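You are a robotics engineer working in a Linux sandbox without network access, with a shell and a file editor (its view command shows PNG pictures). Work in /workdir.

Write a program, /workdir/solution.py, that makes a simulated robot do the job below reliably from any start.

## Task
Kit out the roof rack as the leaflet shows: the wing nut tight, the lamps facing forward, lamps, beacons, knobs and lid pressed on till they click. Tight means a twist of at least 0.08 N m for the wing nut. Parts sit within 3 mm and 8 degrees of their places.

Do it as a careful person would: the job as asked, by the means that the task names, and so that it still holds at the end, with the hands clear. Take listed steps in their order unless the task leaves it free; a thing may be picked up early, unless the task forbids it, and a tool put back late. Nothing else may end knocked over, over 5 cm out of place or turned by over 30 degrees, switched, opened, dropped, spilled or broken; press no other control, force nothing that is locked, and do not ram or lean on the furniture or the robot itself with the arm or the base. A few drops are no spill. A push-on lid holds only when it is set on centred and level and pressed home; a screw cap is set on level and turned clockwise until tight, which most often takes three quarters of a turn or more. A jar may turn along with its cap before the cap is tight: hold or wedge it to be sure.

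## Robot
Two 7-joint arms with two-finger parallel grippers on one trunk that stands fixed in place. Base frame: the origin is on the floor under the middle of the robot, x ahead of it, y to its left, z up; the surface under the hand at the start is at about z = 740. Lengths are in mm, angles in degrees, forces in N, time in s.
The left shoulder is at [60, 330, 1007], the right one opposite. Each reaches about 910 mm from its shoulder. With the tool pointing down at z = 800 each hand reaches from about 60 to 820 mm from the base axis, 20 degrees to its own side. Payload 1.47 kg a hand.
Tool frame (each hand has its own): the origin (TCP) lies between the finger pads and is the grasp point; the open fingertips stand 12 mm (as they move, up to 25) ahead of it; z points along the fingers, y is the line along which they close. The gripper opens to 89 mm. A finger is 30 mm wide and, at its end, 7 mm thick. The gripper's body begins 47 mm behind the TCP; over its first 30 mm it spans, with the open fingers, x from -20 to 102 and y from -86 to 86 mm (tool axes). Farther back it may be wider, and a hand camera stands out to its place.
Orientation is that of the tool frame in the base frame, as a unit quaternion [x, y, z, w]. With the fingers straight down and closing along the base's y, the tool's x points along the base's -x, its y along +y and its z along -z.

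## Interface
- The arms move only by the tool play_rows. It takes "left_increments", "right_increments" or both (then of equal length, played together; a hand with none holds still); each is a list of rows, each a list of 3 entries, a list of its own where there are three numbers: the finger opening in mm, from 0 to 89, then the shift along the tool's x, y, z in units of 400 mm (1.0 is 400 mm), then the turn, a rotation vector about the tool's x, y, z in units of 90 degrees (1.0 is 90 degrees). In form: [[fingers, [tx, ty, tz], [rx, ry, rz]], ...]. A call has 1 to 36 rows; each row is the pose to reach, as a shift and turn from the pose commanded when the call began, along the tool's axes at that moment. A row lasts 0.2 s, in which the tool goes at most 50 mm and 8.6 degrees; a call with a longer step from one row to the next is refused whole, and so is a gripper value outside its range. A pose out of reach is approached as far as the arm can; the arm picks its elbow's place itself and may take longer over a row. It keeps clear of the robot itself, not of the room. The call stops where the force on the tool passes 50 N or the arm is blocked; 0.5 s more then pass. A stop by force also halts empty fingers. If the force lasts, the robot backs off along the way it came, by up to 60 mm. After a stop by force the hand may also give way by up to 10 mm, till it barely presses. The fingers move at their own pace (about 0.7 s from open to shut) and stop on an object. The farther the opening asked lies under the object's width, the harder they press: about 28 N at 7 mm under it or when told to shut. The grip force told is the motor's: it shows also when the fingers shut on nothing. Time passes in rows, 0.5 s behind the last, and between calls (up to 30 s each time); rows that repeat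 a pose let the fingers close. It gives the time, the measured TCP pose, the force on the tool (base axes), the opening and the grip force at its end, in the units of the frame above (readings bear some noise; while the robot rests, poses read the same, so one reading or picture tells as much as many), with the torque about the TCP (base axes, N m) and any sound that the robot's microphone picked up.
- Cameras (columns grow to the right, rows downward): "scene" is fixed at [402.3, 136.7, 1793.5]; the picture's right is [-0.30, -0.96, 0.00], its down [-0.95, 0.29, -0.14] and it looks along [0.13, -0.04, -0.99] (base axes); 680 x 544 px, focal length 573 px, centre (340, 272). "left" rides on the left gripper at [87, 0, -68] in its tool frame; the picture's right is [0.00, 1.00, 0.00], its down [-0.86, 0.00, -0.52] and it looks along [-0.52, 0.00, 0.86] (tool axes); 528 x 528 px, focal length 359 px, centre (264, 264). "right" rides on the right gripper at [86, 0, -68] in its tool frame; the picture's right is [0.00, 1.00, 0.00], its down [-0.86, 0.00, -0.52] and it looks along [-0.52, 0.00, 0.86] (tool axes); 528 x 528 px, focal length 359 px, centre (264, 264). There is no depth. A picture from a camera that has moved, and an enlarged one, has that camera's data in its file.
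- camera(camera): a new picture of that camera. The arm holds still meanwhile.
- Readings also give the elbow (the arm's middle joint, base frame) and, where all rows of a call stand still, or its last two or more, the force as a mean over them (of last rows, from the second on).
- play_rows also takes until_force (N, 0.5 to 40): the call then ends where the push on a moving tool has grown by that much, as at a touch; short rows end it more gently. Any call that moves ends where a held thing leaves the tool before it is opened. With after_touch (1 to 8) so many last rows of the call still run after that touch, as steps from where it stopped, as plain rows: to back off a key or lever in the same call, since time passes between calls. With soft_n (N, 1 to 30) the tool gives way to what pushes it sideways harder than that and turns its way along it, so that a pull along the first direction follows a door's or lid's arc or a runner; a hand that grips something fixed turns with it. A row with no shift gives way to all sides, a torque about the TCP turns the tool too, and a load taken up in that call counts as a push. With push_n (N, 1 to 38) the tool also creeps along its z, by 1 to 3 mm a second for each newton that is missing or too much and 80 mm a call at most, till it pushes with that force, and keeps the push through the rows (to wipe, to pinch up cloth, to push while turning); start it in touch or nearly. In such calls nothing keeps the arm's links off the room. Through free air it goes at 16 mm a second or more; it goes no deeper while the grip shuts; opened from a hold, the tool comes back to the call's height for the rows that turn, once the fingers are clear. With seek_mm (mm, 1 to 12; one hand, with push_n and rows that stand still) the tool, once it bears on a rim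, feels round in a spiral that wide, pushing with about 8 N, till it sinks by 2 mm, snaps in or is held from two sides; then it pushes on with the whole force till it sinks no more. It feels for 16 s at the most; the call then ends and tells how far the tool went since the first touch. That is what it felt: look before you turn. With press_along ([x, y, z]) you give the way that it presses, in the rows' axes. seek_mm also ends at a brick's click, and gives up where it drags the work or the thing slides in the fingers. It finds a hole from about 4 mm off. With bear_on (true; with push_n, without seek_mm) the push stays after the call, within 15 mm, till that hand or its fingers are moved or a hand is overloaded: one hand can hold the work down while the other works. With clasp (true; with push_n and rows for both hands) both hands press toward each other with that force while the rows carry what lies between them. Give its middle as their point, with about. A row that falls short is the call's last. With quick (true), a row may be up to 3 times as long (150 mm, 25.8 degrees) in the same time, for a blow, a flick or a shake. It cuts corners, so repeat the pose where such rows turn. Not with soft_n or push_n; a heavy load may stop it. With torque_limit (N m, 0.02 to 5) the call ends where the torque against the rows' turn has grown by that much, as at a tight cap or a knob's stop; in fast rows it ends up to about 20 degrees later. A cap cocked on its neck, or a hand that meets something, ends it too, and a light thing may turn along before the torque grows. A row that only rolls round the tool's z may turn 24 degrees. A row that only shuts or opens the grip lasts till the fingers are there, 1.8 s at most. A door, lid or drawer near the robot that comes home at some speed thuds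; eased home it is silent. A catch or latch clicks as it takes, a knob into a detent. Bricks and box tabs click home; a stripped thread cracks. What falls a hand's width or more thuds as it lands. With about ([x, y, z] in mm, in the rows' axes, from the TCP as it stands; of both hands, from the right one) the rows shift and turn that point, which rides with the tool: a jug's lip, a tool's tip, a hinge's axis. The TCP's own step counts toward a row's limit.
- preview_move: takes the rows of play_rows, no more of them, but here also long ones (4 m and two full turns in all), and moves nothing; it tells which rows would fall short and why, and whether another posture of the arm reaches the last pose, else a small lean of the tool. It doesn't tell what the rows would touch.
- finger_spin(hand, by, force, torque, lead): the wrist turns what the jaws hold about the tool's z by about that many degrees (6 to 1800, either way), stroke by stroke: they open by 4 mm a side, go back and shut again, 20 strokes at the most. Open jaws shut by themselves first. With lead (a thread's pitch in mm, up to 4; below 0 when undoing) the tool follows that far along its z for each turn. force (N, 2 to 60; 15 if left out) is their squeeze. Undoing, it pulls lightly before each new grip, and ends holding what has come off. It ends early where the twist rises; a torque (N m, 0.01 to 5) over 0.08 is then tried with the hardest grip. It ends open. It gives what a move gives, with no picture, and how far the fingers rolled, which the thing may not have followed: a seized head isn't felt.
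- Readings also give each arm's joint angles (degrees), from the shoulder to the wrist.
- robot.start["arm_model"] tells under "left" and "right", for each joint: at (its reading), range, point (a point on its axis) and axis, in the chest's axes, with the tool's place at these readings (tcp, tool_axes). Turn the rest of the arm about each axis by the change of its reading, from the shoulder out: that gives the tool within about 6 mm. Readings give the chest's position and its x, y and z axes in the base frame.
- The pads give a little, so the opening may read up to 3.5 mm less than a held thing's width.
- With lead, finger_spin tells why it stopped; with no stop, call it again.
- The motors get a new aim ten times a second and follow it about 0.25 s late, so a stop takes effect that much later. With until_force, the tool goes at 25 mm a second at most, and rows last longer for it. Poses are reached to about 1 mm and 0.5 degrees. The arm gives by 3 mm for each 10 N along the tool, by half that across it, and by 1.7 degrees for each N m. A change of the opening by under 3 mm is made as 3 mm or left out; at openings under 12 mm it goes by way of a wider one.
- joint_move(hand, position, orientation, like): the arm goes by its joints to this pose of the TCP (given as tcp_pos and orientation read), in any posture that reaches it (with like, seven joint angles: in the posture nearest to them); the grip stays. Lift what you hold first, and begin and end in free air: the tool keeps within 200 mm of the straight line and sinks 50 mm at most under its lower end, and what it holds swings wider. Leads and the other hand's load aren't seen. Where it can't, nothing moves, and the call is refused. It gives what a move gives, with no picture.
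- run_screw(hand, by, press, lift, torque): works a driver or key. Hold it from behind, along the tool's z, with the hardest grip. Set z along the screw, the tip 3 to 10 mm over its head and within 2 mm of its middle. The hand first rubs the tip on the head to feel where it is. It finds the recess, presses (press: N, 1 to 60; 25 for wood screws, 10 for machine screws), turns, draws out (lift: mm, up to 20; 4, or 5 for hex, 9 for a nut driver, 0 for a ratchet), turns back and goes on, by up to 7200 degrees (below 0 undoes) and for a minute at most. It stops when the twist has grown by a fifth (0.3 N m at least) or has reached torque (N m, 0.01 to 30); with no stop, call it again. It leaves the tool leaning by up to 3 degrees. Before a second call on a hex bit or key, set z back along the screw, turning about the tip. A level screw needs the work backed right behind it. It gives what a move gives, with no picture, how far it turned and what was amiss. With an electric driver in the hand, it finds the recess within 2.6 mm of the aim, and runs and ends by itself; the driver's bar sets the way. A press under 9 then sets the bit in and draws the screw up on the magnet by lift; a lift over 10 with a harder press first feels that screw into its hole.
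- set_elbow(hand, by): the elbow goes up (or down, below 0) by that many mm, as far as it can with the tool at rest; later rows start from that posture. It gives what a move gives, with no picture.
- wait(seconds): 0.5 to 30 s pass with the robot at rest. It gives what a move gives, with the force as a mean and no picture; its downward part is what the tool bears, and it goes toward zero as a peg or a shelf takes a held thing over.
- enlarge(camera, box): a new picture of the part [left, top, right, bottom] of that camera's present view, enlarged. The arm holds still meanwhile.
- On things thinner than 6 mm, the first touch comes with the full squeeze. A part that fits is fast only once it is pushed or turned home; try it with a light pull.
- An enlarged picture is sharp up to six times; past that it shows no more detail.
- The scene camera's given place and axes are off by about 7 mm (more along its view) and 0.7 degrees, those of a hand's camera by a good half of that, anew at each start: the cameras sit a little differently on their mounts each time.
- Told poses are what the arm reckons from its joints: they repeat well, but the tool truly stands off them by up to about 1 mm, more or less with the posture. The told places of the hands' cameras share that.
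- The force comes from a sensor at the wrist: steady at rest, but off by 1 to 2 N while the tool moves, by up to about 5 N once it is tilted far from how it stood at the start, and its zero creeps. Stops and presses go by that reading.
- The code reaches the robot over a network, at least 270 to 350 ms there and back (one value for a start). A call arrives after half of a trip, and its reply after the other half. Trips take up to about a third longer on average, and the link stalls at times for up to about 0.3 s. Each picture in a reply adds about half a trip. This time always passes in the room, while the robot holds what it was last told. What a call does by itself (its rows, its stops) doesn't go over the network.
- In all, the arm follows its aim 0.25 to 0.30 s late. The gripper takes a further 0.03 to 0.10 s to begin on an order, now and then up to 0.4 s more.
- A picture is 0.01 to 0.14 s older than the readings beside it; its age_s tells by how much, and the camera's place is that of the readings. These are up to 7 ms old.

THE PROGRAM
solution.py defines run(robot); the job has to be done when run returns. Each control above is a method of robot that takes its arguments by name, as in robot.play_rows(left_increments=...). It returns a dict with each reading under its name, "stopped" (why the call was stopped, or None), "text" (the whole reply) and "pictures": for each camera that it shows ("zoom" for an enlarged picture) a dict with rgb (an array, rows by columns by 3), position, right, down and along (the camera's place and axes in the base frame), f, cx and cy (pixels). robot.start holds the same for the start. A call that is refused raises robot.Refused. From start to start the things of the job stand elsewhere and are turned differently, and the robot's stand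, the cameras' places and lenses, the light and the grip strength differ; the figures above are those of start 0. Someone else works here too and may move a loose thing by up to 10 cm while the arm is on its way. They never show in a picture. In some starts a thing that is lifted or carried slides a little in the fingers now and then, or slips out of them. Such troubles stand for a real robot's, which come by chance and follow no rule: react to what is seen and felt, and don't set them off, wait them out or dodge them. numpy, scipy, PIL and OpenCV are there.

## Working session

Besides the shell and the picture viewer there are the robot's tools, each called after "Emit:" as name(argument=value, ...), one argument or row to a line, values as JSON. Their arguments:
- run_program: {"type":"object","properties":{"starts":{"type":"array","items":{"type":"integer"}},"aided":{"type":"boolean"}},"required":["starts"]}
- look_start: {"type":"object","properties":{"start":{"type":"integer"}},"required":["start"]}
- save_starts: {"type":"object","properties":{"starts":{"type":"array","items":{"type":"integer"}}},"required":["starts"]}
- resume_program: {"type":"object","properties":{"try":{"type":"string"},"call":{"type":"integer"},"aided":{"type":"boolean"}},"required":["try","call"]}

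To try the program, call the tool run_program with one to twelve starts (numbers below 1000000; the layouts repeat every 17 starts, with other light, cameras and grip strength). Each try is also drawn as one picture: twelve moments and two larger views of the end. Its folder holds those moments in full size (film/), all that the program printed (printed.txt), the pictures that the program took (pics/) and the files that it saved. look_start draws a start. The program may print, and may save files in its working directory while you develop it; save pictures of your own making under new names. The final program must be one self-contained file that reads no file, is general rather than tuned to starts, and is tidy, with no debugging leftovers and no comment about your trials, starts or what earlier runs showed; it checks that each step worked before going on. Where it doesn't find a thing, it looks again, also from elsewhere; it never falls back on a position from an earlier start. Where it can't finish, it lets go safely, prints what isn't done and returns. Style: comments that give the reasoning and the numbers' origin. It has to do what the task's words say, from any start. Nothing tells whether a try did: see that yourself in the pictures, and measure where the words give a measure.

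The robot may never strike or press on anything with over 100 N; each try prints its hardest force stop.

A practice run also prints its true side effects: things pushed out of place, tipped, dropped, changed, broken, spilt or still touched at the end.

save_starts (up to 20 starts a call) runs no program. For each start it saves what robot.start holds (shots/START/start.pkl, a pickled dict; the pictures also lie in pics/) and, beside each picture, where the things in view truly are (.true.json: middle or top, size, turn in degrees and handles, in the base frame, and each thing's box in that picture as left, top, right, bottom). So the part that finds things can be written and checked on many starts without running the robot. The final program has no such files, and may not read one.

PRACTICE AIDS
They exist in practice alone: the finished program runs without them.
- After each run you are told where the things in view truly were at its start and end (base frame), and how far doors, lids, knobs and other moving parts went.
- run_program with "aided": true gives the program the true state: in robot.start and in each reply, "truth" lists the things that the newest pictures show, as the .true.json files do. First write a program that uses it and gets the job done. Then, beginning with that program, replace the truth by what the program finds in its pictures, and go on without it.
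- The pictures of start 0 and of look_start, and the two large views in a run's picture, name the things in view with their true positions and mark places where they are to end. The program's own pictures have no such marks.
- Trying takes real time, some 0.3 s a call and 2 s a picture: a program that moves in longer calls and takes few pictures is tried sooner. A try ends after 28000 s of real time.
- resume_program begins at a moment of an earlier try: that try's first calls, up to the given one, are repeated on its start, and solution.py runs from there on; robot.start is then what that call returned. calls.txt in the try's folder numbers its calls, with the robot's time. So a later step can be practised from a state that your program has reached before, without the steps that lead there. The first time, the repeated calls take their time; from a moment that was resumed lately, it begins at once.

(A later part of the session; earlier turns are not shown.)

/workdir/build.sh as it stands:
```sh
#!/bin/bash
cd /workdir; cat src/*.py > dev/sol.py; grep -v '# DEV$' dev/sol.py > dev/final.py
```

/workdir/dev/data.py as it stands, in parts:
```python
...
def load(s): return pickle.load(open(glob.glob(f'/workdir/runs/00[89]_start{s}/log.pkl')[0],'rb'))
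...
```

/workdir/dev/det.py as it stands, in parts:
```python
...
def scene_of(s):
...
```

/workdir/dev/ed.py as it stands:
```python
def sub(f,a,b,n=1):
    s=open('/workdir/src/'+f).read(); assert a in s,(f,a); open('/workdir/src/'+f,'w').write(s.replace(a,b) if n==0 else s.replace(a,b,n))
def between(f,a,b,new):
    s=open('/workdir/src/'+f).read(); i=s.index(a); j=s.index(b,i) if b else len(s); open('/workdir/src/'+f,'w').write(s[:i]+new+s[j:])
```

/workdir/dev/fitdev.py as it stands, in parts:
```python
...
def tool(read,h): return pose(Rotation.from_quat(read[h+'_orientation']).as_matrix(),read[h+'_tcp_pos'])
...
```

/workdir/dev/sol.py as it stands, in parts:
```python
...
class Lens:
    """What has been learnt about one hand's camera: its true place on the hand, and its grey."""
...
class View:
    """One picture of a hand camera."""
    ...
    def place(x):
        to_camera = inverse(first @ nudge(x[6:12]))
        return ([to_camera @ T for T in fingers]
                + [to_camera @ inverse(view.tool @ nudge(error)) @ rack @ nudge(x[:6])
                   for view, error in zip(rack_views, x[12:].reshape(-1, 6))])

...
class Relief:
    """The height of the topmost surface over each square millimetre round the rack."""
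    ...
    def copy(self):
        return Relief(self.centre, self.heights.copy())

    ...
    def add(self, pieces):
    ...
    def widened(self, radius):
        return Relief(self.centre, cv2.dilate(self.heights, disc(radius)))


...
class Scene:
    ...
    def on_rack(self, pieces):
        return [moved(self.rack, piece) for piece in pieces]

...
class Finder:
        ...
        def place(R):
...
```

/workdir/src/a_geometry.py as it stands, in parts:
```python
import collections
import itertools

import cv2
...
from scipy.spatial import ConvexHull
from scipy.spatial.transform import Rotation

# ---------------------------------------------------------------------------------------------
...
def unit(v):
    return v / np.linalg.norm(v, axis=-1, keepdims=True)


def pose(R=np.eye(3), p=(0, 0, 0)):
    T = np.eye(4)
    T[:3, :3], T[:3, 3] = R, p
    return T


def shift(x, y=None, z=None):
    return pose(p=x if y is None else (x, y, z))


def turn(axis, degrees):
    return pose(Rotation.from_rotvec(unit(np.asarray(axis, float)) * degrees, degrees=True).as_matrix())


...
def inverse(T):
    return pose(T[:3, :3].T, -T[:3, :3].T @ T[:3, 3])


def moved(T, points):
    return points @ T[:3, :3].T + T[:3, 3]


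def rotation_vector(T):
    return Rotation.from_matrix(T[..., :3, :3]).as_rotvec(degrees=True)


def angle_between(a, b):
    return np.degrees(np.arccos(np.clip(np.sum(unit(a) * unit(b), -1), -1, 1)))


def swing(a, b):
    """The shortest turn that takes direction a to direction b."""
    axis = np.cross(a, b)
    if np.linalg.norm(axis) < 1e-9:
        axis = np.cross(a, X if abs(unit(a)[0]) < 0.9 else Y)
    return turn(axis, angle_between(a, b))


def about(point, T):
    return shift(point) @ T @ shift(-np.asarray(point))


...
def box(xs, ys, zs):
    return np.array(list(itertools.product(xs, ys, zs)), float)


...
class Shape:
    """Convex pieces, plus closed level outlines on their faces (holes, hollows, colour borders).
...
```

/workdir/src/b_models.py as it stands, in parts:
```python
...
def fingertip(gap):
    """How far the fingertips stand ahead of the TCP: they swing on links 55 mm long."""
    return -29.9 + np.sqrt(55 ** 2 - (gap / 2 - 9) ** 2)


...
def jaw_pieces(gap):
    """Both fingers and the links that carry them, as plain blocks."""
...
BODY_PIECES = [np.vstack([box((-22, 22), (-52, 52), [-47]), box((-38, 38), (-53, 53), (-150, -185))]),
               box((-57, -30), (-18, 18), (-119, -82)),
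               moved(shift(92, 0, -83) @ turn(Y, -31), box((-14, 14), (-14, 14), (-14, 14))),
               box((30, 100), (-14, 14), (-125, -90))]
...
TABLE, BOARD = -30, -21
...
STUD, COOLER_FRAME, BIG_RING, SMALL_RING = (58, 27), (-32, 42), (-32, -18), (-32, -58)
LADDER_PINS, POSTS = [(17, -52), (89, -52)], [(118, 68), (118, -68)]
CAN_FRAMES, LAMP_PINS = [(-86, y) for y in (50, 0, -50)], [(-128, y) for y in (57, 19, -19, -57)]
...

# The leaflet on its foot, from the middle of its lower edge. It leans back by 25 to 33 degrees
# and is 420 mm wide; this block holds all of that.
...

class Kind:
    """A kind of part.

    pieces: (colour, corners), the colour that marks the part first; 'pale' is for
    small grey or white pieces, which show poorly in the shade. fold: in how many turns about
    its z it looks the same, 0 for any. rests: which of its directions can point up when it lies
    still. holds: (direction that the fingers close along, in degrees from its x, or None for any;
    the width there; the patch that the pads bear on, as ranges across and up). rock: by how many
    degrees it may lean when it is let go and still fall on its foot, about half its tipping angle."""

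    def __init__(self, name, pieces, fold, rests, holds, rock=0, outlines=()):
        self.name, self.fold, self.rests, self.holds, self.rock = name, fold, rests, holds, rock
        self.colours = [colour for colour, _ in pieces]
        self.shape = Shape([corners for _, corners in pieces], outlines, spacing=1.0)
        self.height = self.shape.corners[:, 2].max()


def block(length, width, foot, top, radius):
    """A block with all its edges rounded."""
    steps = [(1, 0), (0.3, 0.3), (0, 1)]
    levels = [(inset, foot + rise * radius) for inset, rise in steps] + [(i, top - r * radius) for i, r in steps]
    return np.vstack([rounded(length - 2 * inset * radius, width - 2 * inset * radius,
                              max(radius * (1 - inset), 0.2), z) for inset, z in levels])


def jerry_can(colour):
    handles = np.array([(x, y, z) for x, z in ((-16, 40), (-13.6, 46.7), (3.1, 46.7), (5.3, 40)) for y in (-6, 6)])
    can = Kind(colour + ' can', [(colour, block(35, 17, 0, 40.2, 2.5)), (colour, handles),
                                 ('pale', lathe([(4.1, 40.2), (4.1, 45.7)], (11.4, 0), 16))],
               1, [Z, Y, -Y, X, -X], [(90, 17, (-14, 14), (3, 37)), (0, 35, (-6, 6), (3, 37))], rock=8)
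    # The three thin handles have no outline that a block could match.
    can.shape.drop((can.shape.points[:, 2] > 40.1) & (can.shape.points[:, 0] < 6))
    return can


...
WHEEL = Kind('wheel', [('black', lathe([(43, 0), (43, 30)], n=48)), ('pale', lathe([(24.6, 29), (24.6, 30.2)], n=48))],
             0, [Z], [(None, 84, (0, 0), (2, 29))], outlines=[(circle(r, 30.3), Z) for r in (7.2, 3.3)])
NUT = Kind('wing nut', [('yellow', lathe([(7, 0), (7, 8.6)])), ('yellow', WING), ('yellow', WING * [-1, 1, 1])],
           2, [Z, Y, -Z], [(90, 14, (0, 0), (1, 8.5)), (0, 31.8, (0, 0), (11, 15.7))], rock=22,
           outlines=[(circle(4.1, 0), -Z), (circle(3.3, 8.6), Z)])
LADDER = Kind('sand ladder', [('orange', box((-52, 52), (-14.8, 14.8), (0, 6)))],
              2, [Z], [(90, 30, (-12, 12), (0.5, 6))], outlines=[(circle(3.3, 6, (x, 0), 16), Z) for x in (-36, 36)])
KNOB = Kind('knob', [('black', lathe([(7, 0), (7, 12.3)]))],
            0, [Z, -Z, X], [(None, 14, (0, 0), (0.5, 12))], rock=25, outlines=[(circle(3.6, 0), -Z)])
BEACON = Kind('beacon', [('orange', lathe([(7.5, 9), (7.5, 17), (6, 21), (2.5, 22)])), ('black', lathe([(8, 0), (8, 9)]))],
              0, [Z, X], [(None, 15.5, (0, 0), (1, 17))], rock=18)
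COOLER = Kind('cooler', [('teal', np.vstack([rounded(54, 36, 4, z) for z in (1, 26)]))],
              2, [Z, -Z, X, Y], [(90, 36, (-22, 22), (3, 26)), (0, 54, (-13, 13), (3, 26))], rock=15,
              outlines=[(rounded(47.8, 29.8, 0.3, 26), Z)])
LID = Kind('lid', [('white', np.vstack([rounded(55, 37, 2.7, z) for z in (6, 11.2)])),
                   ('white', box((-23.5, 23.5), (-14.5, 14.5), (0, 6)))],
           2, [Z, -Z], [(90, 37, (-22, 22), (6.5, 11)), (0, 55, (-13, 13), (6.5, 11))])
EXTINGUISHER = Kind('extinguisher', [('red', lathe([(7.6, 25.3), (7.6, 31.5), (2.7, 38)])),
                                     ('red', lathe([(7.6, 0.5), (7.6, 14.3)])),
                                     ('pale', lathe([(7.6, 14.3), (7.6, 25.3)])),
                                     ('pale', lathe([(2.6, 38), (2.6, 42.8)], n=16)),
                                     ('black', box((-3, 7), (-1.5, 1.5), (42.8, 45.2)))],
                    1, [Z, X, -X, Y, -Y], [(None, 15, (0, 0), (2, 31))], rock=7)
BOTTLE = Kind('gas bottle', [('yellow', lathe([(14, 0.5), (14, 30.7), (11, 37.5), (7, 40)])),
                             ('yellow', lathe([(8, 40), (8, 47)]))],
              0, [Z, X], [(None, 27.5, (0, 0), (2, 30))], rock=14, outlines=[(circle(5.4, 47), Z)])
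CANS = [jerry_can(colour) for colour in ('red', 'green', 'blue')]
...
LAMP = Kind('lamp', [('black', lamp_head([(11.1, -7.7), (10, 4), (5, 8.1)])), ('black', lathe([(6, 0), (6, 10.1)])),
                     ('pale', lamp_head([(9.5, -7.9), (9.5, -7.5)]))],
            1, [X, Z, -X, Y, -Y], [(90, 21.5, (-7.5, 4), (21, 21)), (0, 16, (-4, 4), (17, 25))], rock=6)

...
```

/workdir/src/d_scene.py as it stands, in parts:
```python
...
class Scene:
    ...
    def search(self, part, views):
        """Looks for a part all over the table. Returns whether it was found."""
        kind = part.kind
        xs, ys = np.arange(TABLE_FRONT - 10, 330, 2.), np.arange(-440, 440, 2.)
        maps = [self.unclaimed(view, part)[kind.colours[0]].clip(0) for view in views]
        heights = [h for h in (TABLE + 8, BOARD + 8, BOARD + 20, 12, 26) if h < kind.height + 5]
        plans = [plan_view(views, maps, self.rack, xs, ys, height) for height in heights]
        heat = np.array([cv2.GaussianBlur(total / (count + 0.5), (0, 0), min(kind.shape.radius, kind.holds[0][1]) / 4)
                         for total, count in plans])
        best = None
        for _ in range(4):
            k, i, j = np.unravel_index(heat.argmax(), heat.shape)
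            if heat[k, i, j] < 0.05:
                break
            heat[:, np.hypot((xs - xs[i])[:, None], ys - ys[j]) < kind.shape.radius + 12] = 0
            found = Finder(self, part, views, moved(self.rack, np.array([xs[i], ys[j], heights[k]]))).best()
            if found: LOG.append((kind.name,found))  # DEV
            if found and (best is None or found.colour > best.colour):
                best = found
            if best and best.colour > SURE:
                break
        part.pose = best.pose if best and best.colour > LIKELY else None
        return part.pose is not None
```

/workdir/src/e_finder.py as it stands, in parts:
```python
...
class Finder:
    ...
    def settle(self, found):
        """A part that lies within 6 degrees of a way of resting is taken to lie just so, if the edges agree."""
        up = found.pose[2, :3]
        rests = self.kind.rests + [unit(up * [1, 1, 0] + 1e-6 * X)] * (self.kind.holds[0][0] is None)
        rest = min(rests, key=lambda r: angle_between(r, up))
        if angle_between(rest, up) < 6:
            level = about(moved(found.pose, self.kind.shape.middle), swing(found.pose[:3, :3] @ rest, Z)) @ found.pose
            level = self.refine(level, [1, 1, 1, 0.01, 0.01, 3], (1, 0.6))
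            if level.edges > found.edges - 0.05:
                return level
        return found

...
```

```bash
cd /workdir; cat > src/f_arm.py <<'E'


# ---------------------------------------------------------------------------------------------
# The arms: what they can reach, what they would touch, and how they are moved.
# ---------------------------------------------------------------------------------------------

class Stuck(Exception):
    """A step cannot go on as planned."""


class Chain:
    """The joints of one arm, from the model that the robot tells. Angles in radians."""

    def __init__(self, model, chest):
        self.rest = np.radians(model['at'])
        self.low, self.high = np.radians(model['range']).T
        self.axes = unit(np.array(model['axis']) @ chest[:3, :3].T)
        self.points = moved(chest, np.array(model['point']))
        self.tool = chest @ pose(Rotation.from_matrix(np.array(model['tool_axes']).T).as_matrix(), model['tcp'])
        self.shoulder = self.points[0]

    def forward(self, joints):
        """For rows of joint angles: the tool's pose, and a point on each axis and its direction."""
        n = len(joints)
        R, p = np.tile(np.eye(3), (n, 1, 1)), np.zeros((n, 3))
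        points, axes = np.empty((2, n, 7, 3))
        sin, cos = np.sin(joints - self.rest), np.cos(joints - self.rest)
        for j, (point, axis) in enumerate(zip(self.points, self.axes)):
            points[:, j], axes[:, j], K = R @ point + p, R @ axis, np.cross(np.eye(3), axis)
            R = R @ (np.eye(3) + sin[:, j, None, None] * K + (1 - cos[:, j, None, None]) * (K @ K))
            p = points[:, j] - R @ point
        return poses(R, p) @ self.tool, points, axes

    def solve(self, goals, seed=None, rounds=24):
        """Joint angles for tool poses, by damped least squares with the elbow drawn upward.
        Returns them, whether each pose is reached, and the points on the axes."""
        joints = np.array(np.broadcast_to(self.rest if seed is None else seed, (len(goals), 7)))
        for k in range(rounds + 1):
            T, points, axes = self.forward(joints)
            off = Rotation.from_matrix(goals[:, :3, :3] @ T[:, :3, :3].transpose(0, 2, 1)).as_rotvec()
            miss = np.hstack([(goals[:, :3, 3] - T[:, :3, 3]) / 300, off])
            if k == rounds:
                return joints, np.linalg.norm(miss, axis=1) < 0.006, points
            rates = np.concatenate([np.cross(axes, T[:, None, :3, 3] - points) / 300, axes], 2)
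            J = rates.transpose(0, 2, 1)
            drift = joints * [0, 0, -0.2, 0, 0, 0, 0] * (k < rounds - 5)
            step = drift + (rates @ np.linalg.solve(J @ rates + 1e-3 * np.eye(6), miss[..., None] - J @ drift[..., None]))[..., 0]
            joints += step / np.maximum(1, np.abs(step).max(1, keepdims=True) / 0.5)
            joints[:, 6] = (joints[:, 6] + np.pi) % (2 * np.pi) - np.pi
            joints[:, :6] = np.clip(joints[:, :6], self.low[:6], self.high[:6])

    def strain(self, goals, room):
        """A price for each tool pose, infinite where it is out of reach or the arm would touch
        something. The robot picks its own elbow, so the joints keep well off their limits: the
        elbow is straight at 23 degrees, the wrist at 0, and past 130 the camera meets the forearm."""
        joints, reached, points = self.solve(goals)
        elbow, roll, wrist, spin = np.degrees(joints[:, 3:]).T
        margins = np.array([(elbow - 46) / 25, (160 - elbow) / 15, (wrist - 14) / 20, (128 - wrist) / 20,
                            (115 - np.abs(roll)) / 30, (163 - np.abs(spin)) / 15, (points[:, 5, 0] - 170) / 60])
        links = np.stack([points[:, 6], points[:, 5], (points[:, 5] + points[:, 3]) / 2], 1)
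        fine = reached & (margins > 0).all(0) & (links[..., 2] - 70 > room.wide.at(links)).all(1)
        return np.where(fine, 4 * np.square(1 - margins.clip(0, 1)).sum(0), np.inf)


def skin(pieces, spacing):
    """Points all over the faces of convex pieces, about that far apart."""
    points = []
    for piece in pieces:
        for a, b, c in piece[ConvexHull(piece).simplices]:
            n = int(np.ceil(2 * max(np.linalg.norm([b - a, c - a, c - b], axis=1)) / spacing))
            s, t = (np.argwhere(np.add.outer(np.arange(n + 1), np.arange(n + 1)) <= n) / n).T
            points.append(a + s[:, None] * (b - a) + t[:, None] * (c - a))
    points = np.vstack(list(pieces) + points)
    return points[np.unique(np.round(points / spacing), axis=0, return_index=True)[1]]


@functools.cache
def hand_points(width, opening):
    """Points on the hand while it closes from an opening to a width: those on the rims of the
    fingers, which come close to things, and those on all the rest."""
    def rim(half, top, tip, ys):
        down, across = np.arange(tip, top, -3), np.linspace(-half, half, int(half / 1.5) + 1)
        return [box((-half, half), ys, down), box(across, ys, [tip])]

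    tip, outer = fingertip(width), opening / 2 + 7
    plate = np.linspace(width / 2 + 1, outer, int((outer - width / 2) / 3) + 1)
    finger = np.vstack(rim(15, tip - 42, tip, plate) + rim(8, tip - 42, tip - 8, [outer + 3.5, outer + 7]))
    return np.vstack([finger, finger * [1, -1, 1]]), skin(jaw_pieces(opening)[2::3] + BODY_PIECES, 14)


class Room:
    """The heights of everything but one part, widened by several margins."""

    def __init__(self, scene, without=None):
        relief = scene.relief(without).add(scene.on_rack(NEXT_DOOR))
        self.tight, self.loose, self.roomy = (relief.widened(radius) for radius in (1.5, 4.5, 12))
        self.wide = Relief(relief.centre, cv2.dilate(relief.heights, np.ones((121, 121))))

    @staticmethod
    def headroom(relief, tools, points):
        """How far the points, carried by each tool pose, stay over the heights."""
        batches = np.array_split(tools.astype('f4'), len(tools) // 500 + 1)
        carried = (points.astype('f4') @ T[:, :3, :3].transpose(0, 2, 1) + T[:, None, :3, 3] for T in batches)
        return np.concatenate([(p[..., 2] - relief.at(p)).min(1) for p in carried])

    def crowding(self, tools, width, opening):
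        """A price for how near the hand comes to things, infinite where it might touch. Parts and
        heights are known to about 0.5 mm, so the fingers keep 1 mm off and the rest 6 mm."""
        fingers, rest = hand_points(width, opening)
        price = np.full(len(tools), np.inf)
        free = np.nonzero(self.headroom(self.tight, tools, fingers[::9]) > 1)[0]
        free = free[self.headroom(self.roomy, tools[free], rest) > 6]
        tools = tools[free]
        # Jaws that do not close level come in on a slant.
        gap = np.minimum(*(self.headroom(self.tight, backed_off(tools, way), fingers) for way in (0, 14)))
        near = self.headroom(self.loose, tools, fingers) < 0
        price[free] = np.where(gap > 1, 4 / np.maximum(gap, 1) + 3 * near, np.inf)
        return price


def backed_off(tools, way):
    """Tool poses moved by that way along the steepest line between the pads."""
    closing = tools[..., :3, 1]
    result = tools.copy()
    result[..., :3, 3] += way * unit(Z - closing[..., 2:] * closing)
    return result


def paced(path, mm, degrees=7.6):
    """Poses along a path, no more than that far apart. A row may go 50 mm and 8.6 degrees."""
    turns = Rotation.from_matrix(path[:, :3, :3])
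    effort = np.maximum(np.linalg.norm(np.diff(path[:, :3, 3], axis=0), axis=1) / mm,
                        np.degrees((turns[:-1].inv() * turns[1:]).magnitude()) / degrees)
    done = np.concatenate([[0], np.cumsum(effort + 1e-6)])
    at = np.linspace(0, done[-1], int(np.ceil(done[-1])) + 1)[1:]
    return poses(Slerp(done, turns)(at).as_matrix(), np.stack([np.interp(at, done, p) for p in path[:, :3, 3].T], 1))


class Arm:
    """One arm with its hand and camera."""

    def __init__(self, robot, side):
        self.robot, self.side, self.lens = robot, side, Lens()
        start = robot.start
        chest = pose(Rotation.from_matrix(np.array(start['chest axes']).T).as_matrix(), start['chest position'])
        self.chain = Chain(start['arm_model'][side], chest)
        self.whole = start['pictures'][side]
        self.opening = 89    # as last asked for
        self.load = None     # the part in the hand, and its pose in the tool's frame
        self.heard = ''
        self.read(start)

    def read(self, reply):
        def reading(name):
            return np.array(reply[f'{self.side}_{name}'])

        self.tool = pose(Rotation.from_quat(reading('orientation')).as_matrix(), reading('tcp_pos'))
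        self.joints, self.gap = np.radians(reading('joint angles')), float(reading('finger_gap'))
        self.force, self.torque = reading('contact_force'), reading('wrist_torque')
        self.heard += reply['text']
        trace(self, reply)  # DEV
        return reply['stopped']

    def play(self, path, opening=None, **options):
        """Plays a row for each tool pose of the path. Returns why it ended early, or None."""
        self.opening = self.opening if opening is None else float(np.clip(opening, 0, 89))
        path = np.array(path)
        while len(path):
            steps = inverse(self.tool) @ path[:36]
            turns = rotation_vector(steps)
            # A rotation vector cannot say more than half a turn.
            count = len(list(itertools.takewhile(lambda v: np.linalg.norm(v) < 170, turns)))
            rows = [[self.opening, list(T[:3, 3] / 400), list(v / 90)] for T, v in zip(steps[:count], turns)]
            try:
                stopped = self.read(self.robot.play_rows(**{self.side + '_increments': rows}, **options))
            except self.robot.Refused as refusal:
                raise Stuck(f'a move was refused: {refusal}')
            off = inverse(path[count - 1]) @ self.tool
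            if stopped or not options and max(np.linalg.norm(off[:3, 3]) / 12, np.linalg.norm(rotation_vector(off)) / 4) > 1:
                return stopped or 'out of reach'
            path = path[count:]
        return None

    def move(self, goal, mm=25, opening=None, **options):
        """Goes straight to a pose, by so many mm a row."""
        return self.play(paced(np.array([self.tool, goal]), mm), opening, **options)

    def grip(self, opening):
        self.play([self.tool], opening)

    def route(self, goal, room):
        """A path to a pose that keeps 15 mm over everything. The hand turns as it would if all
        joints went evenly, so no joint is wound past its end. Where the straight way is out of
        reach, the path bows toward a place where the arm is at ease."""
        end, reached, _ = self.chain.solve(goal[None])
        share = np.linspace(0, 1, 41)[:, None]
        blend = self.joints + share * (end - self.joints)
        points = np.vstack([p[::3] for p in hand_points(round(self.gap), 89)]
                           + ([moved(self.load[1], self.load[0].kind.shape.corners)] if self.load else []))
        line = self.tool[:3, 3] + share * (goal[:3, 3] - self.tool[:3, 3])
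        ease = self.chain.shoulder * [1, 0.6, 1] + [420, 0, -60]
        for bow in (0, 0.3, 0.6, 1) if reached[0] else ():
            path = poses(self.chain.forward(blend)[0][:, :3, :3], line + bow * np.sin(np.pi * share) * (ease - line))
            path[0], path[-1] = self.tool, goal
            lift = (15 - room.headroom(room.roomy, path, points)).clip(0)
            lift = ndimage.maximum_filter1d(lift, 5)
            # Rise first and sink last, with no dips between.
            height = path[:, 2, 3] + lift
            path[:, 2, 3] = np.minimum(np.maximum.accumulate(height), np.maximum.accumulate(height[::-1])[::-1])
            joints, fine, _ = self.chain.solve(path, blend)
            if fine.all() and np.abs(np.diff(joints, axis=0)).max() < 0.6 and joints[:, 3].min() > np.radians(34):
                return np.concatenate([[self.tool], path, [goal]]), end[0]
        return None, end[0]

    def travel(self, goal, room, opening=None):
        """Goes to a pose through free air."""
        path, joints = self.route(goal, room)
        stopped = 'out of reach' if path is None else self.play(paced(path, 40), opening)
        if stopped == 'out of reach':
            # The robot finds its own way by the joints, but that may sag by 50 mm and swings wide.
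            high = pose(goal[:3, :3], [*goal[:2, 3], max(goal[2, 3], self.chain.shoulder[2] - 60)])
            self.move(shift(0, 0, max(high[2, 3] - self.tool[2, 3], 0)) @ self.tool, 40, opening)
            try:
                stopped = self.read(self.robot.joint_move(
                    hand=self.side, position=list(high[:3, 3]), like=list(np.degrees(joints)),
                    orientation=list(Rotation.from_matrix(goal[:3, :3]).as_quat()))) or self.move(goal, 40)
            except self.robot.Refused as refusal:
                stopped = str(refusal)
        if stopped:
            raise Stuck(f'the {self.side} arm did not get there: {stopped}')

    def picture(self, points=None, margin=0):
        """A whole picture, or an enlarged one of these points with a margin in mm."""
        if points is None:
            picture = self.robot.camera(camera=self.side)['pictures'][self.side]
        else:
            points, f = moved(inverse(self.tool @ self.lens.mount), points), self.whole['f']
            uv = [self.whole['cx'], self.whole['cy']] + f * points[:, :2] / points[:, 2:]
            size = len(self.whole['rgb'])
            # Pictures are sharp up to six times.
            side = int(np.clip(np.ptp(uv, axis=0).max() + 2 * margin * f / points[:, 2].mean(), size / 6, size))
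            left, top = (int(c) for c in np.clip((uv.min(0) + uv.max(0) - side) / 2, 0, size - side))
            picture = self.robot.enlarge(camera=self.side, box=[left, top, left + side, top + side])['pictures']['zoom']
        view = View(picture, self.lens, self.gap)
        # The camera's place is told more finely than the tool's, and after the arm has settled.
        self.tool = view.tool
        keep(self, view, picture)  # DEV
        return view
E
cat > src/g_planner.py <<'E'


# ---------------------------------------------------------------------------------------------
# Planning: which hand takes a part how, and where it puts it down.
# ---------------------------------------------------------------------------------------------

# A move takes a part with a tool pose in the part's own frame, and leaves it at a pose.
Move = collections.namedtuple('Move', 'price arm start grip width end')
PICK_PLAY, RELEASE_PLAY = 7, 5    # by how much the fingers stand wider than the part


@functools.cache
def grips_of(kind):
    """All ways to hold a kind of part: tool poses in its frame by direction and place on the pad,
    the width of each direction, and a price that rises as the pads cover less of their patch."""
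    places = box((0, -5, 5, -9, 9, -12, 12), [0], (-9, -4, 0, 2, 3.5, 5, 7, 9, 12))
    tools, widths, prices = [], [], []
    for azimuth, width, across, up in kind.holds:
        jaw = turn(Z, 0 if azimuth is None else azimuth - 90)
        patch = moved(jaw, box(np.linspace(*across, 12) * (1 if azimuth else -1), [0], np.linspace(*up, 12)))
        middle, tip = patch.mean(0), fingertip(width)
        hold, cover = [], []
        for flip, pitch in itertools.product((0, 180), range(-180, 180, 5)):
            T = shift(middle) @ jaw @ turn(Y, 180 + pitch) @ turn(Z, flip) @ poses(np.eye(3), places - tip * Z)
            x, _, z = np.moveaxis((patch - T[:, None, :3, 3]) @ T[:, :3, :3], -1, 0)
            # The part must stay short of the links behind the fingers.
            deepest = tip - ((kind.shape.corners - T[:, None, :3, 3]) @ T[0, :3, 2]).min(1)
            hold.append(T)
            cover.append(((np.abs(x) < 14) & (z < tip - 1.3) & (z > tip - 36)).mean(1) * (deepest < 50))
        share = np.array(cover) / np.max(cover)
        tools, widths = tools + hold, widths + [width] * len(hold)
        prices.append(np.where(share > 0.3, 3 / np.maximum(share, 0.3) + np.abs(places[:, 0]) / 6, np.inf))
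    return np.array(tools), np.array(widths), np.vstack(prices)


def alike(kind, T):
    """The poses that look like this one. A round part is first rolled so that its y lies level."""
    if kind.fold == 0 and np.hypot(*T[2, :2]) > 0.02:
        T = T @ turn(Z, np.degrees(np.arctan2(T[2, 1], T[2, 0])))
    return np.array([T @ turn(Z, yaw) for yaw in np.arange(0, 360, 360 / (kind.fold or 24))])


class Planner:
    """Plans the next move of a part toward its place. A part that does not stand upright is first
    stood on a free spot of the board: it is taken with the hand leaning one way and put down
    with it leaning the other way. Where no arm reaches for that, it is first laid down anew."""

    def __init__(self, scene, arms, part, shunned):
        self.scene, self.arms, self.part, self.kind, self.shunned = scene, arms, part, part.kind, shunned
        self.room = Room(scene, part)
        self.grips, self.widths, self.prices = grips_of(part.kind)

    def table(self, places, play, wanted=True, lean_price=0.04):
        """The price of holding the part at each of these poses, by arm, pose and grip."""
        tools = places[:, None] @ self.grips[:, 0]
        lean = angle_between(tools[..., :3, 2], -Z)
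        slant = np.degrees(np.arcsin(np.abs(tools[..., 2, 1]).clip(0, 1)))
        possible = (lean < 72) & (slant < 32)
        price = np.full(lean.shape + self.prices.shape[1:], np.inf)
        for width in set(self.widths):
            i, j, k = np.nonzero((possible & (self.widths == width))[..., None] & np.isfinite(self.prices) & wanted)
            price[i, j, k] = self.room.crowding(places[i] @ self.grips[j, k], width, min(width + play, 89))
        price += (lean_price * lean + 0.08 * slant)[..., None]
        i, j = np.nonzero(np.isfinite(price).any(2))
        tools = places[i] @ self.grips[j, price[i, j].argmin(1)]
        strain = np.full((len(self.arms),) + lean.shape, np.inf)
        for a, arm in enumerate(self.arms if len(i) else []):
            strain[a, i, j] = arm.chain.strain(tools, self.room)
            for side, T in self.shunned:
                same = (angle_between(tools[:, :3, 0], T[:3, 0]) < 8) & (angle_between(tools[:, :3, 2], T[:3, 2]) < 8)
                strain[a, i, j] += 15 * (same & (side == arm.side) & (np.linalg.norm(tools[:, :3, 3] - T[:3, 3], axis=1) < 40))
        return (price + strain[..., None]).astype('f4')

    def cheapest(self, starts, taking, ends, leaving):
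        """The cheapest move by two tables, or None."""
        total = taking.min(1) + self.prices + leaving.min(1)
        a, j, k = np.unravel_index(total.argmin(), total.shape)
        if not np.isfinite(total[a, j, k]):
            return None
        start, end = starts[taking[a, :, j, k].argmin()], ends[leaving[a, :, j, k].argmin()]
        return Move(total[a, j, k], self.arms[a], start, self.grips[j, k], self.widths[j], end)

    def onward(self, places, leaving):
        """For each of these poses, the price of the cheapest move from it."""
        taking = self.table(places, PICK_PLAY, np.isfinite(leaving).any((0, 1)))
        return (taking + (self.prices + leaving.min(1))[:, None]).min((0, 2, 3))

    def spots(self):
        """A roomy spot on the board to either side of the rack, as near the robot as may be."""
        relief, rack = self.scene.relief(self.part), self.scene.rack
        raised = relief.heights > rack[2, 3] + BOARD + 1
        space = Relief(relief.centre, cv2.distanceTransform((~raised).astype('u1'), cv2.DIST_L2, 5))
        spots = []
        for side in 1, -1:
            grid = moved(rack, box(np.arange(-145, 135, 5), side * np.arange(100, 280, 5), [BOARD]))
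            merit = np.minimum(space.at(grid), 75) - 0.1 * np.linalg.norm(grid[:, :2] - [520, 100 * side], axis=1)
            spots.append(grid[np.where(space.at(grid) > self.kind.shape.radius + 8, merit, merit - 100).argmax()])
        return spots

    def resting(self, rest, spots, short=0, coming=Z):
        """Poses on these spots with that side up, at all yaws, and short of it by so many degrees."""
        R = swing(rest, Z)
        if short:
            R = R @ turn(np.cross(coming, rest), short)
        corners = moved(R, self.kind.shape.corners - self.kind.shape.middle)
        places = [shift(spot - corners[:, 2].min() * Z) @ turn(Z, yaw) @ R @ shift(-self.kind.shape.middle)
                  for spot in spots for yaw in range(0, 360, 30)]
        return np.array(places)

    def setting_down(self, rest, spots, coming, later, wanted):
        """Poses and table for putting the part down with that side up, with the later prices added."""
        shorts = (0, self.kind.rock / 2, self.kind.rock) if 45 < angle_between(coming, rest) < 135 else (0,)
        ends = np.concatenate([self.resting(rest, spots, short, coming) for short in shorts])
        extra = np.concatenate([later + 8 * short / max(self.kind.rock, 1) for short in shorts])
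        ends, extra = ends[np.isfinite(extra)], extra[np.isfinite(extra)]
        if not len(ends):
            raise Stuck(f'there is no spot from which the {self.kind.name} could go on')
        return ends, self.table(ends, PICK_PLAY, wanted) + extra[:, None, None].astype('f4')

    def plan(self, goal):
        """Returns the next move, and whether it ends at the goal."""
        starts, goals = alike(self.kind, self.part.pose), alike(self.kind, goal)
        taking = self.table(starts, PICK_PLAY)
        wanted = np.isfinite(taking).any((0, 1))
        mounting = self.table(goals, RELEASE_PLAY, lean_price=0.2)
        up = starts[0][2, :3]
        direct = self.cheapest(starts, taking, goals, mounting) if up[2] > np.cos(np.radians(32)) else None
        if direct and direct.price < 25:
            return direct, True
        spots = self.spots()
        from_upright = self.onward(self.resting(Z, spots), mounting)
        moves = [self.cheapest(starts, taking, *self.setting_down(Z, spots, up, from_upright, wanted))]
        if direct and (not moves[0] or direct.price < moves[0].price + 10):
            return direct, True
        # Laying it down anew is one more move, which is given the price of 10 for its own risks.
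        if up[2] < 0.5 and (not moves[0] or moves[0].price > 45):
            rest = min((r for r in self.kind.rests if r[2] == 0), key=lambda r: angle_between(r, up))
            from_lying = self.onward(self.resting(rest, spots), self.setting_down(Z, spots, rest, from_upright, True)[1])
            moves.append(self.cheapest(starts, taking, *self.setting_down(rest, spots, up, from_lying + 10, wanted)))
        if not any(moves):
            raise Stuck(f'no hand can take the {self.kind.name} as it lies')
        return min((move for move in moves if move), key=lambda move: move.price), False
E
cd dev; cat > t2.py <<'E'
from ed import *
sub('a_geometry.py','import itertools\n','import functools\nimport itertools\n')
sub('a_geometry.py','import Rotation\n','import Rotation, Slerp\n')
between('a_geometry.py','def pose(','def shift(','''def pose(R=np.eye(3), p=(0, 0, 0)):
    T = np.eye(4)
    T[:3, :3], T[:3, 3] = R, p
    return T


def poses(R, p):
    T = np.tile(np.eye(4), (len(p), 1, 1))
    T[:, :3, :3], T[:, :3, 3] = R, p
    return T


''')
sub('b_models.py','''# The leaflet on its foot''','''# The things on the next tables are not looked at, so the hands keep out of these blocks.
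NEXT_DOOR = [box(xs, (side * 415, side * 630), (TABLE, TABLE + height))
             for side in (1, -1) for xs, height in (((-200, 400), 45), ((150, 400), 320))]

# The leaflet on its foot''')
E
python3 t2.py
cat > ../src/z_dev.py <<'E'
def trace(arm, reply): pass  # DEV
def keep(arm, view, picture): pass  # DEV
E
../build.sh
cat > plan.py <<'E'
from det import *
class R: pass
def setup(s):
    V,T,o,sc=scene_of(s)
    for p,P in zip(sc.parts,pickle.load(open(f'/tmp/det{s}.pkl','rb'))): p.pose=P
    r=R(); r.start=pickle.load(open(f'/workdir/shots/{s%17}/start.pkl','rb'))
    return sc,[Arm(r,h) for h in('left','right')]
GO=[(WHEEL,STUD,0,0),(NUT,STUD,41,0),(LADDER,(53,-52),7,0),(LADDER,(53,-52),13,0),(KNOB,LADDER_PINS[0],19,0),(KNOB,LADDER_PINS[1],19,0),(BEACON,POSTS[0],13,0),(BEACON,POSTS[1],13,0),
(COOLER,COOLER_FRAME,0,90),(LID,COOLER_FRAME,20,90),(EXTINGUISHER,SMALL_RING,0,-90),(BOTTLE,BIG_RING,0,0)]+[(c,a,0,-90) for c,a in zip(CANS,CAN_FRAMES)]+[(LAMP,a,12.8,0) for a in LAMP_PINS]
if __name__=='__main__':
  for s in map(int,sys.argv[1:]):
    sc,arms=setup(s); print('==',s,sc.rack[:2,3]); done=[]
    for kind,at,z,yaw in GO:
        c=[p for p in sc.parts if p.kind is kind and p not in done]; p=c[0]; done.append(p)
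        goal=sc.rack@shift(*at,z)@turn(Z,yaw); out=f'{kind.name}'; t0=time.time()
        if p.pose is not None:
          out+=f' {p.middle[:2].round()} t{angle_between(p.pose[:3,2],Z):.0f}:'
          for k in range(4):
            try: m,fin=Planner(sc,arms,p,[]).plan(goal)
            except Stuck as e: out+=' STUCK '+str(e); break
            a,b=m.start@m.grip,m.end@m.grip
            out+=f' [{m.arm.side[0]} {m.price:.0f} w{m.width:.0f} {angle_between(a[:3,2],-Z):.0f}>{angle_between(b[:3,2],-Z):.0f}'
            if fin: out+=']'; break
            rest=min(kind.rests,key=lambda r:angle_between(r,m.end[2,:3])); sh=angle_between(rest,m.end[2,:3])
            out+=f" {'up' if rest[2]==1 else 'lay'}{sh:.0f}]"
            P=about(moved(m.end,kind.shape.middle),swing(m.end[:3,:3]@rest,Z))@m.end; p.pose=shift(0,0,sc.rack[2,3]+BOARD-moved(P,kind.shape.corners)[:,2].min())@P
        p.pose=goal@shift(0,0,-11*(kind is NUT)); p.place=goal
        print(out,f'{time.time()-t0:.0f}s',flush=True)
E
export OMP_NUM_THREADS=1 OPENBLAS_NUM_THREADS=1; timeout 550 python3 plan.py 102
```

```text
== 102 [614.   70.5]
wheel [780. 352.] t13: [l 12 w84 13>25] 2s
wing nut [463. 354.] t90: [l 24 w32 45>23 up22] [l 4 w32 0>0] 2s
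sand ladder [547. 283.] t0: [l 10 w30 0>0] 0s
sand ladder [547. 346.] t0: [l 12 w30 0>0] 0s
knob [415.  66.] t177: [r 54 w14 67>8 lay12] [r 27 w14 5>60 up25] [l 7 w14 0>0] 5s
knob [499. 231.] t0: [l 11 w14 5>5] 1s
beacon [453. 267.] t90: [l 27 w16 5>67 up18] [l 8 w16 5>5] 3s
beacon [467. -67.] t90: [l 31 w16 5>67 up18] [l 13 w16 15>15] 2s
cooler [736. 189.] t0: [l 9 w54 0>0] 0s
lid [699. -85.] t0: STUCK there is no spot from which the lid could go on 0s
extinguisher [786.  24.] t0: [l 17 w15 25>25] 0s
gas bottle [ 689. -161.] t0: [r 7 w28 0>0] 2s
red can [422. -47.] t0: [l 5 w17 0>0] 0s
green can [ 532. -260.] t0: [r 5 w17 0>0] 0s
blue can [590. -72.] t0: [l 5 w17 0>0] 0s
lamp [ 711. -206.] t90: [r 19 w22 50>40 up0] [r 3 w22 0>0] 3s
lamp [ 432. -101.] t90: STUCK no hand can take the lamp as it lies 10s
lamp [ 503. -131.] t90: [r 20 w22 65>25 up0] [l 3 w16 0>0] 2s
lamp [769. -97.] t90: [r 38 w22 20>20 lay0] [l 16 w22 65>25 up0] [l 3 w16 0>0] 12s
```

```bash
cd /workdir/dev; cat > t2.py <<'E'
from ed import *
between('b_models.py','class Kind:','def block(','''# A hold: the direction that the fingers close along, the part's width there, the patch that the
# pads bear on (ranges of x, y and z, midway between them), and whether it is firm enough for mounting.
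Hold = collections.namedtuple('Hold', 'closing width xs ys zs firm', defaults=[True])
NIL = (0, 0)


class Kind:
    """A kind of part.

    pieces: (colour, corners), the colour that marks the part first; 'pale' is for small grey or
    white pieces, which show poorly in the shade. fold: in how many turns about its z it looks
    the same, 0 for any. rests: which of its directions can point up when it lies still.
    rock: by how many degrees it may lean when it is let go and still fall on its foot, about
    half its tipping angle. rolls: whether it can lie on any side."""

    def __init__(self, name, pieces, fold, rests, holds, rock=0, rolls=False, outlines=()):
        self.name, self.fold, self.rests, self.holds, self.rock, self.rolls = name, fold, rests, holds, rock, rolls
        self.colours = [colour for colour, _ in pieces]
        self.shape = Shape([corners for _, corners in pieces], outlines, spacing=1.0)
        self.height = self.shape.corners[:, 2].max()


''')
sub('b_models.py',"[(90, 17, (-14, 14), (3, 37)), (0, 35, (-6, 6), (3, 37))], rock=8)","\n               [Hold(Y, 17, (-14, 14), NIL, (3, 37)), Hold(X, 35, NIL, (-6, 6), (3, 37)),\n                Hold(Z, 46.7, (-12, 2), (-5, 5), (23.4, 23.4), False)], rock=8)")
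sub('b_models.py',"[(None, 84, (0, 0), (2, 29))]","[Hold(Y, 84, NIL, NIL, (2, 29))]")
sub('b_models.py',"[(90, 14, (0, 0), (1, 8.5)), (0, 31.8, (0, 0), (11, 15.7))], rock=22,","\n           [Hold(Y, 14, NIL, NIL, (1, 8.5)), Hold(X, 31.8, NIL, (-2, 2), (11, 15.7), False),\n            Hold(Z, 15.7, (-13, 13), (-2, 2), (7.9, 7.9), False)], rock=22,")
sub('b_models.py',"[(90, 30, (-12, 12), (0.5, 6))]","[Hold(Y, 30, (-12, 12), NIL, (0.5, 6))]")
sub('b_models.py',"[(None, 14, (0, 0), (0.5, 12))], rock=25,","[Hold(Y, 14, NIL, NIL, (0.5, 12)), Hold(Z, 12.3, (-5, 5), (-5, 5), (6.2, 6.2), False)],\n            rock=25, rolls=True,")
sub('b_models.py',"[(None, 15.5, (0, 0), (1, 17))], rock=18","[Hold(Y, 15.5, NIL, NIL, (1, 17)), Hold(Z, 22, (-2, 2), (-2, 2), (11, 11), False)],\n              rock=18, rolls=True")
sub('b_models.py',"[(90, 36, (-22, 22), (3, 26)), (0, 54, (-13, 13), (3, 26))]","[Hold(Y, 36, (-22, 22), NIL, (3, 26)), Hold(X, 54, NIL, (-13, 13), (3, 26))]")
sub('b_models.py',"[(90, 37, (-22, 22), (6.5, 11)), (0, 55, (-13, 13), (6.5, 11))]","[Hold(Y, 37, (-22, 22), NIL, (6.5, 11.2)), Hold(X, 55, NIL, (-13, 13), (6.5, 11.2))]")
sub('b_models.py',"[(None, 15, (0, 0), (2, 31))], rock=7","\n                    [Hold(turn(Z, yaw)[:3, 0], 15, NIL, NIL, (2, 31)) for yaw in range(0, 180, 15)], rock=7, rolls=True")
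sub('b_models.py',"[(None, 27.5, (0, 0), (2, 30))], rock=14,","[Hold(Y, 27.5, NIL, NIL, (2, 30)), Hold(Z, 46.5, (-6, 6), (-6, 6), (23.7, 23.7), False)],\n              rock=14, rolls=True,")
sub('b_models.py',"[(90, 21.5, (-7.5, 4), (21, 21)), (0, 16, (-4, 4), (17, 25))]","\n            [Hold(X, 16, NIL, (-4, 4), (17, 25)), Hold(Y, 21.5, (-7.5, 4), NIL, (21, 21), False),\n             Hold(Z, 32, (-7.5, 4), NIL, (16, 16), False)]")
sub('d_scene.py',"kind.holds[0][1]","kind.holds[0].width")
sub('e_finder.py',"(self.kind.holds[0][0] is None)","self.kind.rolls")
between('g_planner.py','    places = box(','def alike','''    places = box((0, -5, 5, -9, 9, -12, 12), [0], (-9, -4, 0, 1.5, 3, 4.5, 6.5, 9, 12))
    tools, holds, prices = [], [], []
    for hold in kind.holds:
        patch = box(*(np.linspace(low, high, 1 + 15 * (high > low)) for low, high in (hold.xs, hold.ys, hold.zs)))
        jaw, tip = shift(patch.mean(0)) @ swing(Y, hold.closing), fingertip(hold.width)
        covers = []
        for flip, pitch in itertools.product((0, 180), range(-180, 180, 5)):
            T = jaw @ turn(Y, pitch) @ turn(Z, flip) @ poses(np.eye(3), places - tip * Z)
            x, _, z = np.moveaxis((patch - T[:, None, :3, 3]) @ T[:, :3, :3], -1, 0)
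            # The part must stay short of the links behind the fingers.
            deepest = tip - ((kind.shape.corners - T[:, None, :3, 3]) @ T[0, :3, 2]).min(1)
            covers.append(((np.abs(x) < 14) & (z < tip - 1.3) & (z > tip - 36)).mean(1) * (deepest < 50))
            tools.append(T)
            holds.append(hold)
        share = np.array(covers) / np.max(covers)
        prices.append(np.where(share > 0.3, 3 / np.maximum(share, 0.3) + np.abs(places[:, 0]) / 6, np.inf))
    return np.array(tools), np.array([h.width for h in holds]), np.array([h.firm for h in holds]), np.vstack(prices)


''')
sub('g_planner.py',"the width of each direction, and a price","each direction's width and firmness, and a price")
sub('g_planner.py',"self.grips, self.widths, self.prices =","self.grips, self.widths, self.firm, self.prices =")
sub('g_planner.py',"RELEASE_PLAY, lean_price=0.2","RELEASE_PLAY, self.firm[:, None], lean_price=0.2")
sub('g_planner.py',"swing(Y, hold","swing(Y, hold")
sub('a_geometry.py',"""        axis = np.cross(a, X if abs(unit(a)[0]) < 0.9 else Y)""","""        axis = np.cross(a, X if abs(unit(a)[0]) < 0.9 else Y)""")
E
python3 t2.py; ../build.sh; export OMP_NUM_THREADS=1 OPENBLAS_NUM_THREADS=1; (python3 plan.py 102 103 104 105 106 107 108 109 110 > /tmp/p1.txt 2>&1 &  python3 plan.py 111 112 113 114 115 116 117 118 > /tmp/p2.txt 2>&1 &) ; sleep 5; echo started
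```

```text
started
```

```bash
sleep 420; cat /tmp/p1.txt /tmp/p2.txt | grep -E "==|STUCK|lay|Error|[lr] ([4-9][0-9]|[0-9]{3}) " | cut -c1-170
```

```text
== 102 [614.   70.5]
knob [415.  66.] t177: [l 55 w14 3>65 lay25] [l 25 w14 0>65 up25] [l 7 w14 0>0] 6s
lamp [ 432. -101.] t90: [l 54 w32 55>55 lay0] [l 20 w22 25>65 up0] [l 3 w16 0>0] 11s
lamp [769. -97.] t90: [r 39 w22 25>25 lay0] [l 16 w22 65>25 up0] [l 3 w16 0>0] 12s
== 103 [564.  -29.5]
lamp [369. -97.] t90: [l 38 w22 0>0 lay0] [l 16 w22 65>25 up0] [l 3 w16 0>0] 14s
lamp [ 400. -258.] t89: [l 37 w32 1>5 lay0] [l 16 w22 65>25 up0] [l 3 w16 0>0] 14s
== 104 [564.  -29.5]
wing nut [607. 110.] t90: [l 43 w16 0>0 lay0] [r 25 w32 55>24 up11] [r 7 w14 0>0] 6s
lamp [ 622. -161.] t90: [r 37 w22 0>0 lay0] [r 16 w22 65>25 up0] [l 3 w16 0>0] 13s
lamp [384. -89.] t94: [l 40 w32 16>0 lay0] [r 16 w22 60>30 up0] [r 3 w16 0>0] 13s
lamp [ 479. -344.] t112: [r 42 w32 23>20 lay0] [l 16 w22 65>25 up0] [l 3 w16 0>0] 13s
== 105 [564.  -29.5]
wing nut [728. -37.] t113: STUCK no hand can take the wing nut as it lies 5s
beacon [447. 290.] t90: [l 45 w22 0>0 lay0] [l 28 w16 60>21 up9] [r 7 w16 0>0] 8s
    rest = min((r for r in self.kind.rests if r[2] == 0), key=lambda r: angle_between(r, up))
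ValueError: min() iterable argument is empty
== 111 [564.  -29.5]
lamp [ 402. -334.] t89: [r 35 w32 14>5 lay0] [r 16 w22 65>25 up0] [r 3 w16 0>0] 12s
== 112 [564.  -29.5]
wing nut [798. 261.] t90: STUCK no hand can take the wing nut as it lies 4s
gas bottle [ 756. -212.] t90: [r 34 w28 15>15 lay0] [l 18 w28 25>65 up0] [l 7 w28 0>0] 11s
lamp [ 371. -150.] t90: [l 38 w22 0>0 lay0] [l 16 w22 65>25 up0] [l 3 w16 0>0] 13s
lamp [ 643. -348.] t76: [r 47 w32 15>30 lay0] [l 16 w22 65>25 up0] [l 3 w16 0>0] 13s
== 113 [564.   70.5]
wing nut [728. 166.] t85: STUCK no hand can take the wing nut as it lies 5s
beacon [811. 317.] t102: STUCK no hand can take the beacon as it lies 4s
gas bottle [757.  63.] t90: [l 34 w28 15>15 lay0] [l 18 w28 25>65 up0] [l 7 w28 0>0] 12s
== 114 [614.   20.5]
wing nut [709. 125.] t90: [l 40 w32 0>0 lay0] [l 23 w32 60>19 up11] [l 7 w14 0>0] 6s
blue can [ 732. -265.] t0: STUCK no hand can take the blue can as it lies 1s
lamp [ 638. -297.] t90: STUCK no hand can take the lamp as it lies 12s
lamp [ 676. -307.] t90: STUCK no hand can take the lamp as it lies 11s
lamp [ 649. -134.] t90: [l 40 w22 20>20 lay0] [l 16 w22 65>25 up0] [l 3 w16 0>0] 12s
lamp [ 576. -292.] t112: [r 37 w22 23>0 lay0] [l 16 w22 65>25 up0] [l 3 w16 0>0] 12s
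== 115 [614.  -29.5]
wing nut [793.  74.] t90: [l 52 w16 20>20 lay0] [l 26 w32 0>68 up22] [l 9 w14 0>0] 6s
knob [546. 281.] t90: STUCK no hand can take the knob as it lies 3s
lamp [ 509. -161.] t90: [l 35 w22 0>0 lay0] [l 16 w22 65>25 up0] [l 3 w16 0>0] 14s
lamp [ 766. -270.] t90: [r 36 w32 5>5 lay0] [r 16 w22 65>25 up0] [r 3 w16 0>0] 14s
lamp [ 442. -150.] t90: [l 33 w22 0>0 lay0] [l 16 w22 65>25 up0] [l 3 w16 0>0] 13s
== 116 [614.   20.5]
wing nut [775. 102.] t140: STUCK no hand can take the wing nut as it lies 4s
beacon [733. -91.] t90: STUCK no hand can take the beacon as it lies 4s
beacon [468. 156.] t94: [l 47 w16 4>0 lay0] [l 32 w16 65>16 up9] [l 14 w16 20>20] 7s
green can [ 799. -188.] t90: STUCK no hand can take the green can as it lies 12s
blue can [ 585. -316.] t90: [r 44 w35 5>5 lay0] [l 21 w35 65>25 up0] [l 5 w17 0>0] 14s
lamp [636. -96.] t90: [l 39 w32 10>10 lay0] [l 17 w22 60>30 up0] [l 3 w16 0>0] 13s
lamp [591. 153.] t90: [l 34 w22 0>0 lay0] [l 16 w22 65>25 up0] [l 3 w16 0>0] 12s
lamp [ 684. -180.] t90: [l 41 w22 35>35 lay0] [l 16 w22 65>25 up0] [l 3 w16 0>0] 12s
lamp [ 423. -290.] t90: [l 38 w32 5>5 lay0] [l 16 w22 65>25 up0] [l 3 w16 0>0] 12s
== 117 [564.  -29.5]
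lamp [ 548. -153.] t90: [r 35 w32 0>0 lay0] [r 17 w22 55>35 up0] [l 3 w16 0>0] 13s
lamp [398.   6.] t90: [l 44 w22 10>10 lay0] [l 16 w22 65>25 up0] [l 3 w16 0>0] 13s
== 118 [564.   70.5]
knob [568. 244.] t156: [l 47 w14 61>5 lay0] [l 25 w14 0>65 up25] [l 7 w14 0>0] 7s
beacon [691. 227.] t90: [l 40 w22 0>0 lay0] [l 24 w16 65>16 up9] [l 6 w16 0>0] 9s
beacon [764. 306.] t90: [l 43 w16 0>0 lay0] [l 28 w16 65>16 up9] [l 9 w16 5>5] 8s
gas bottle [ 703. -277.] t90: [r 32 w28 0>0 lay0] [l 18 w28 25>65 up0] [l 7 w28 0>0] 11s
```

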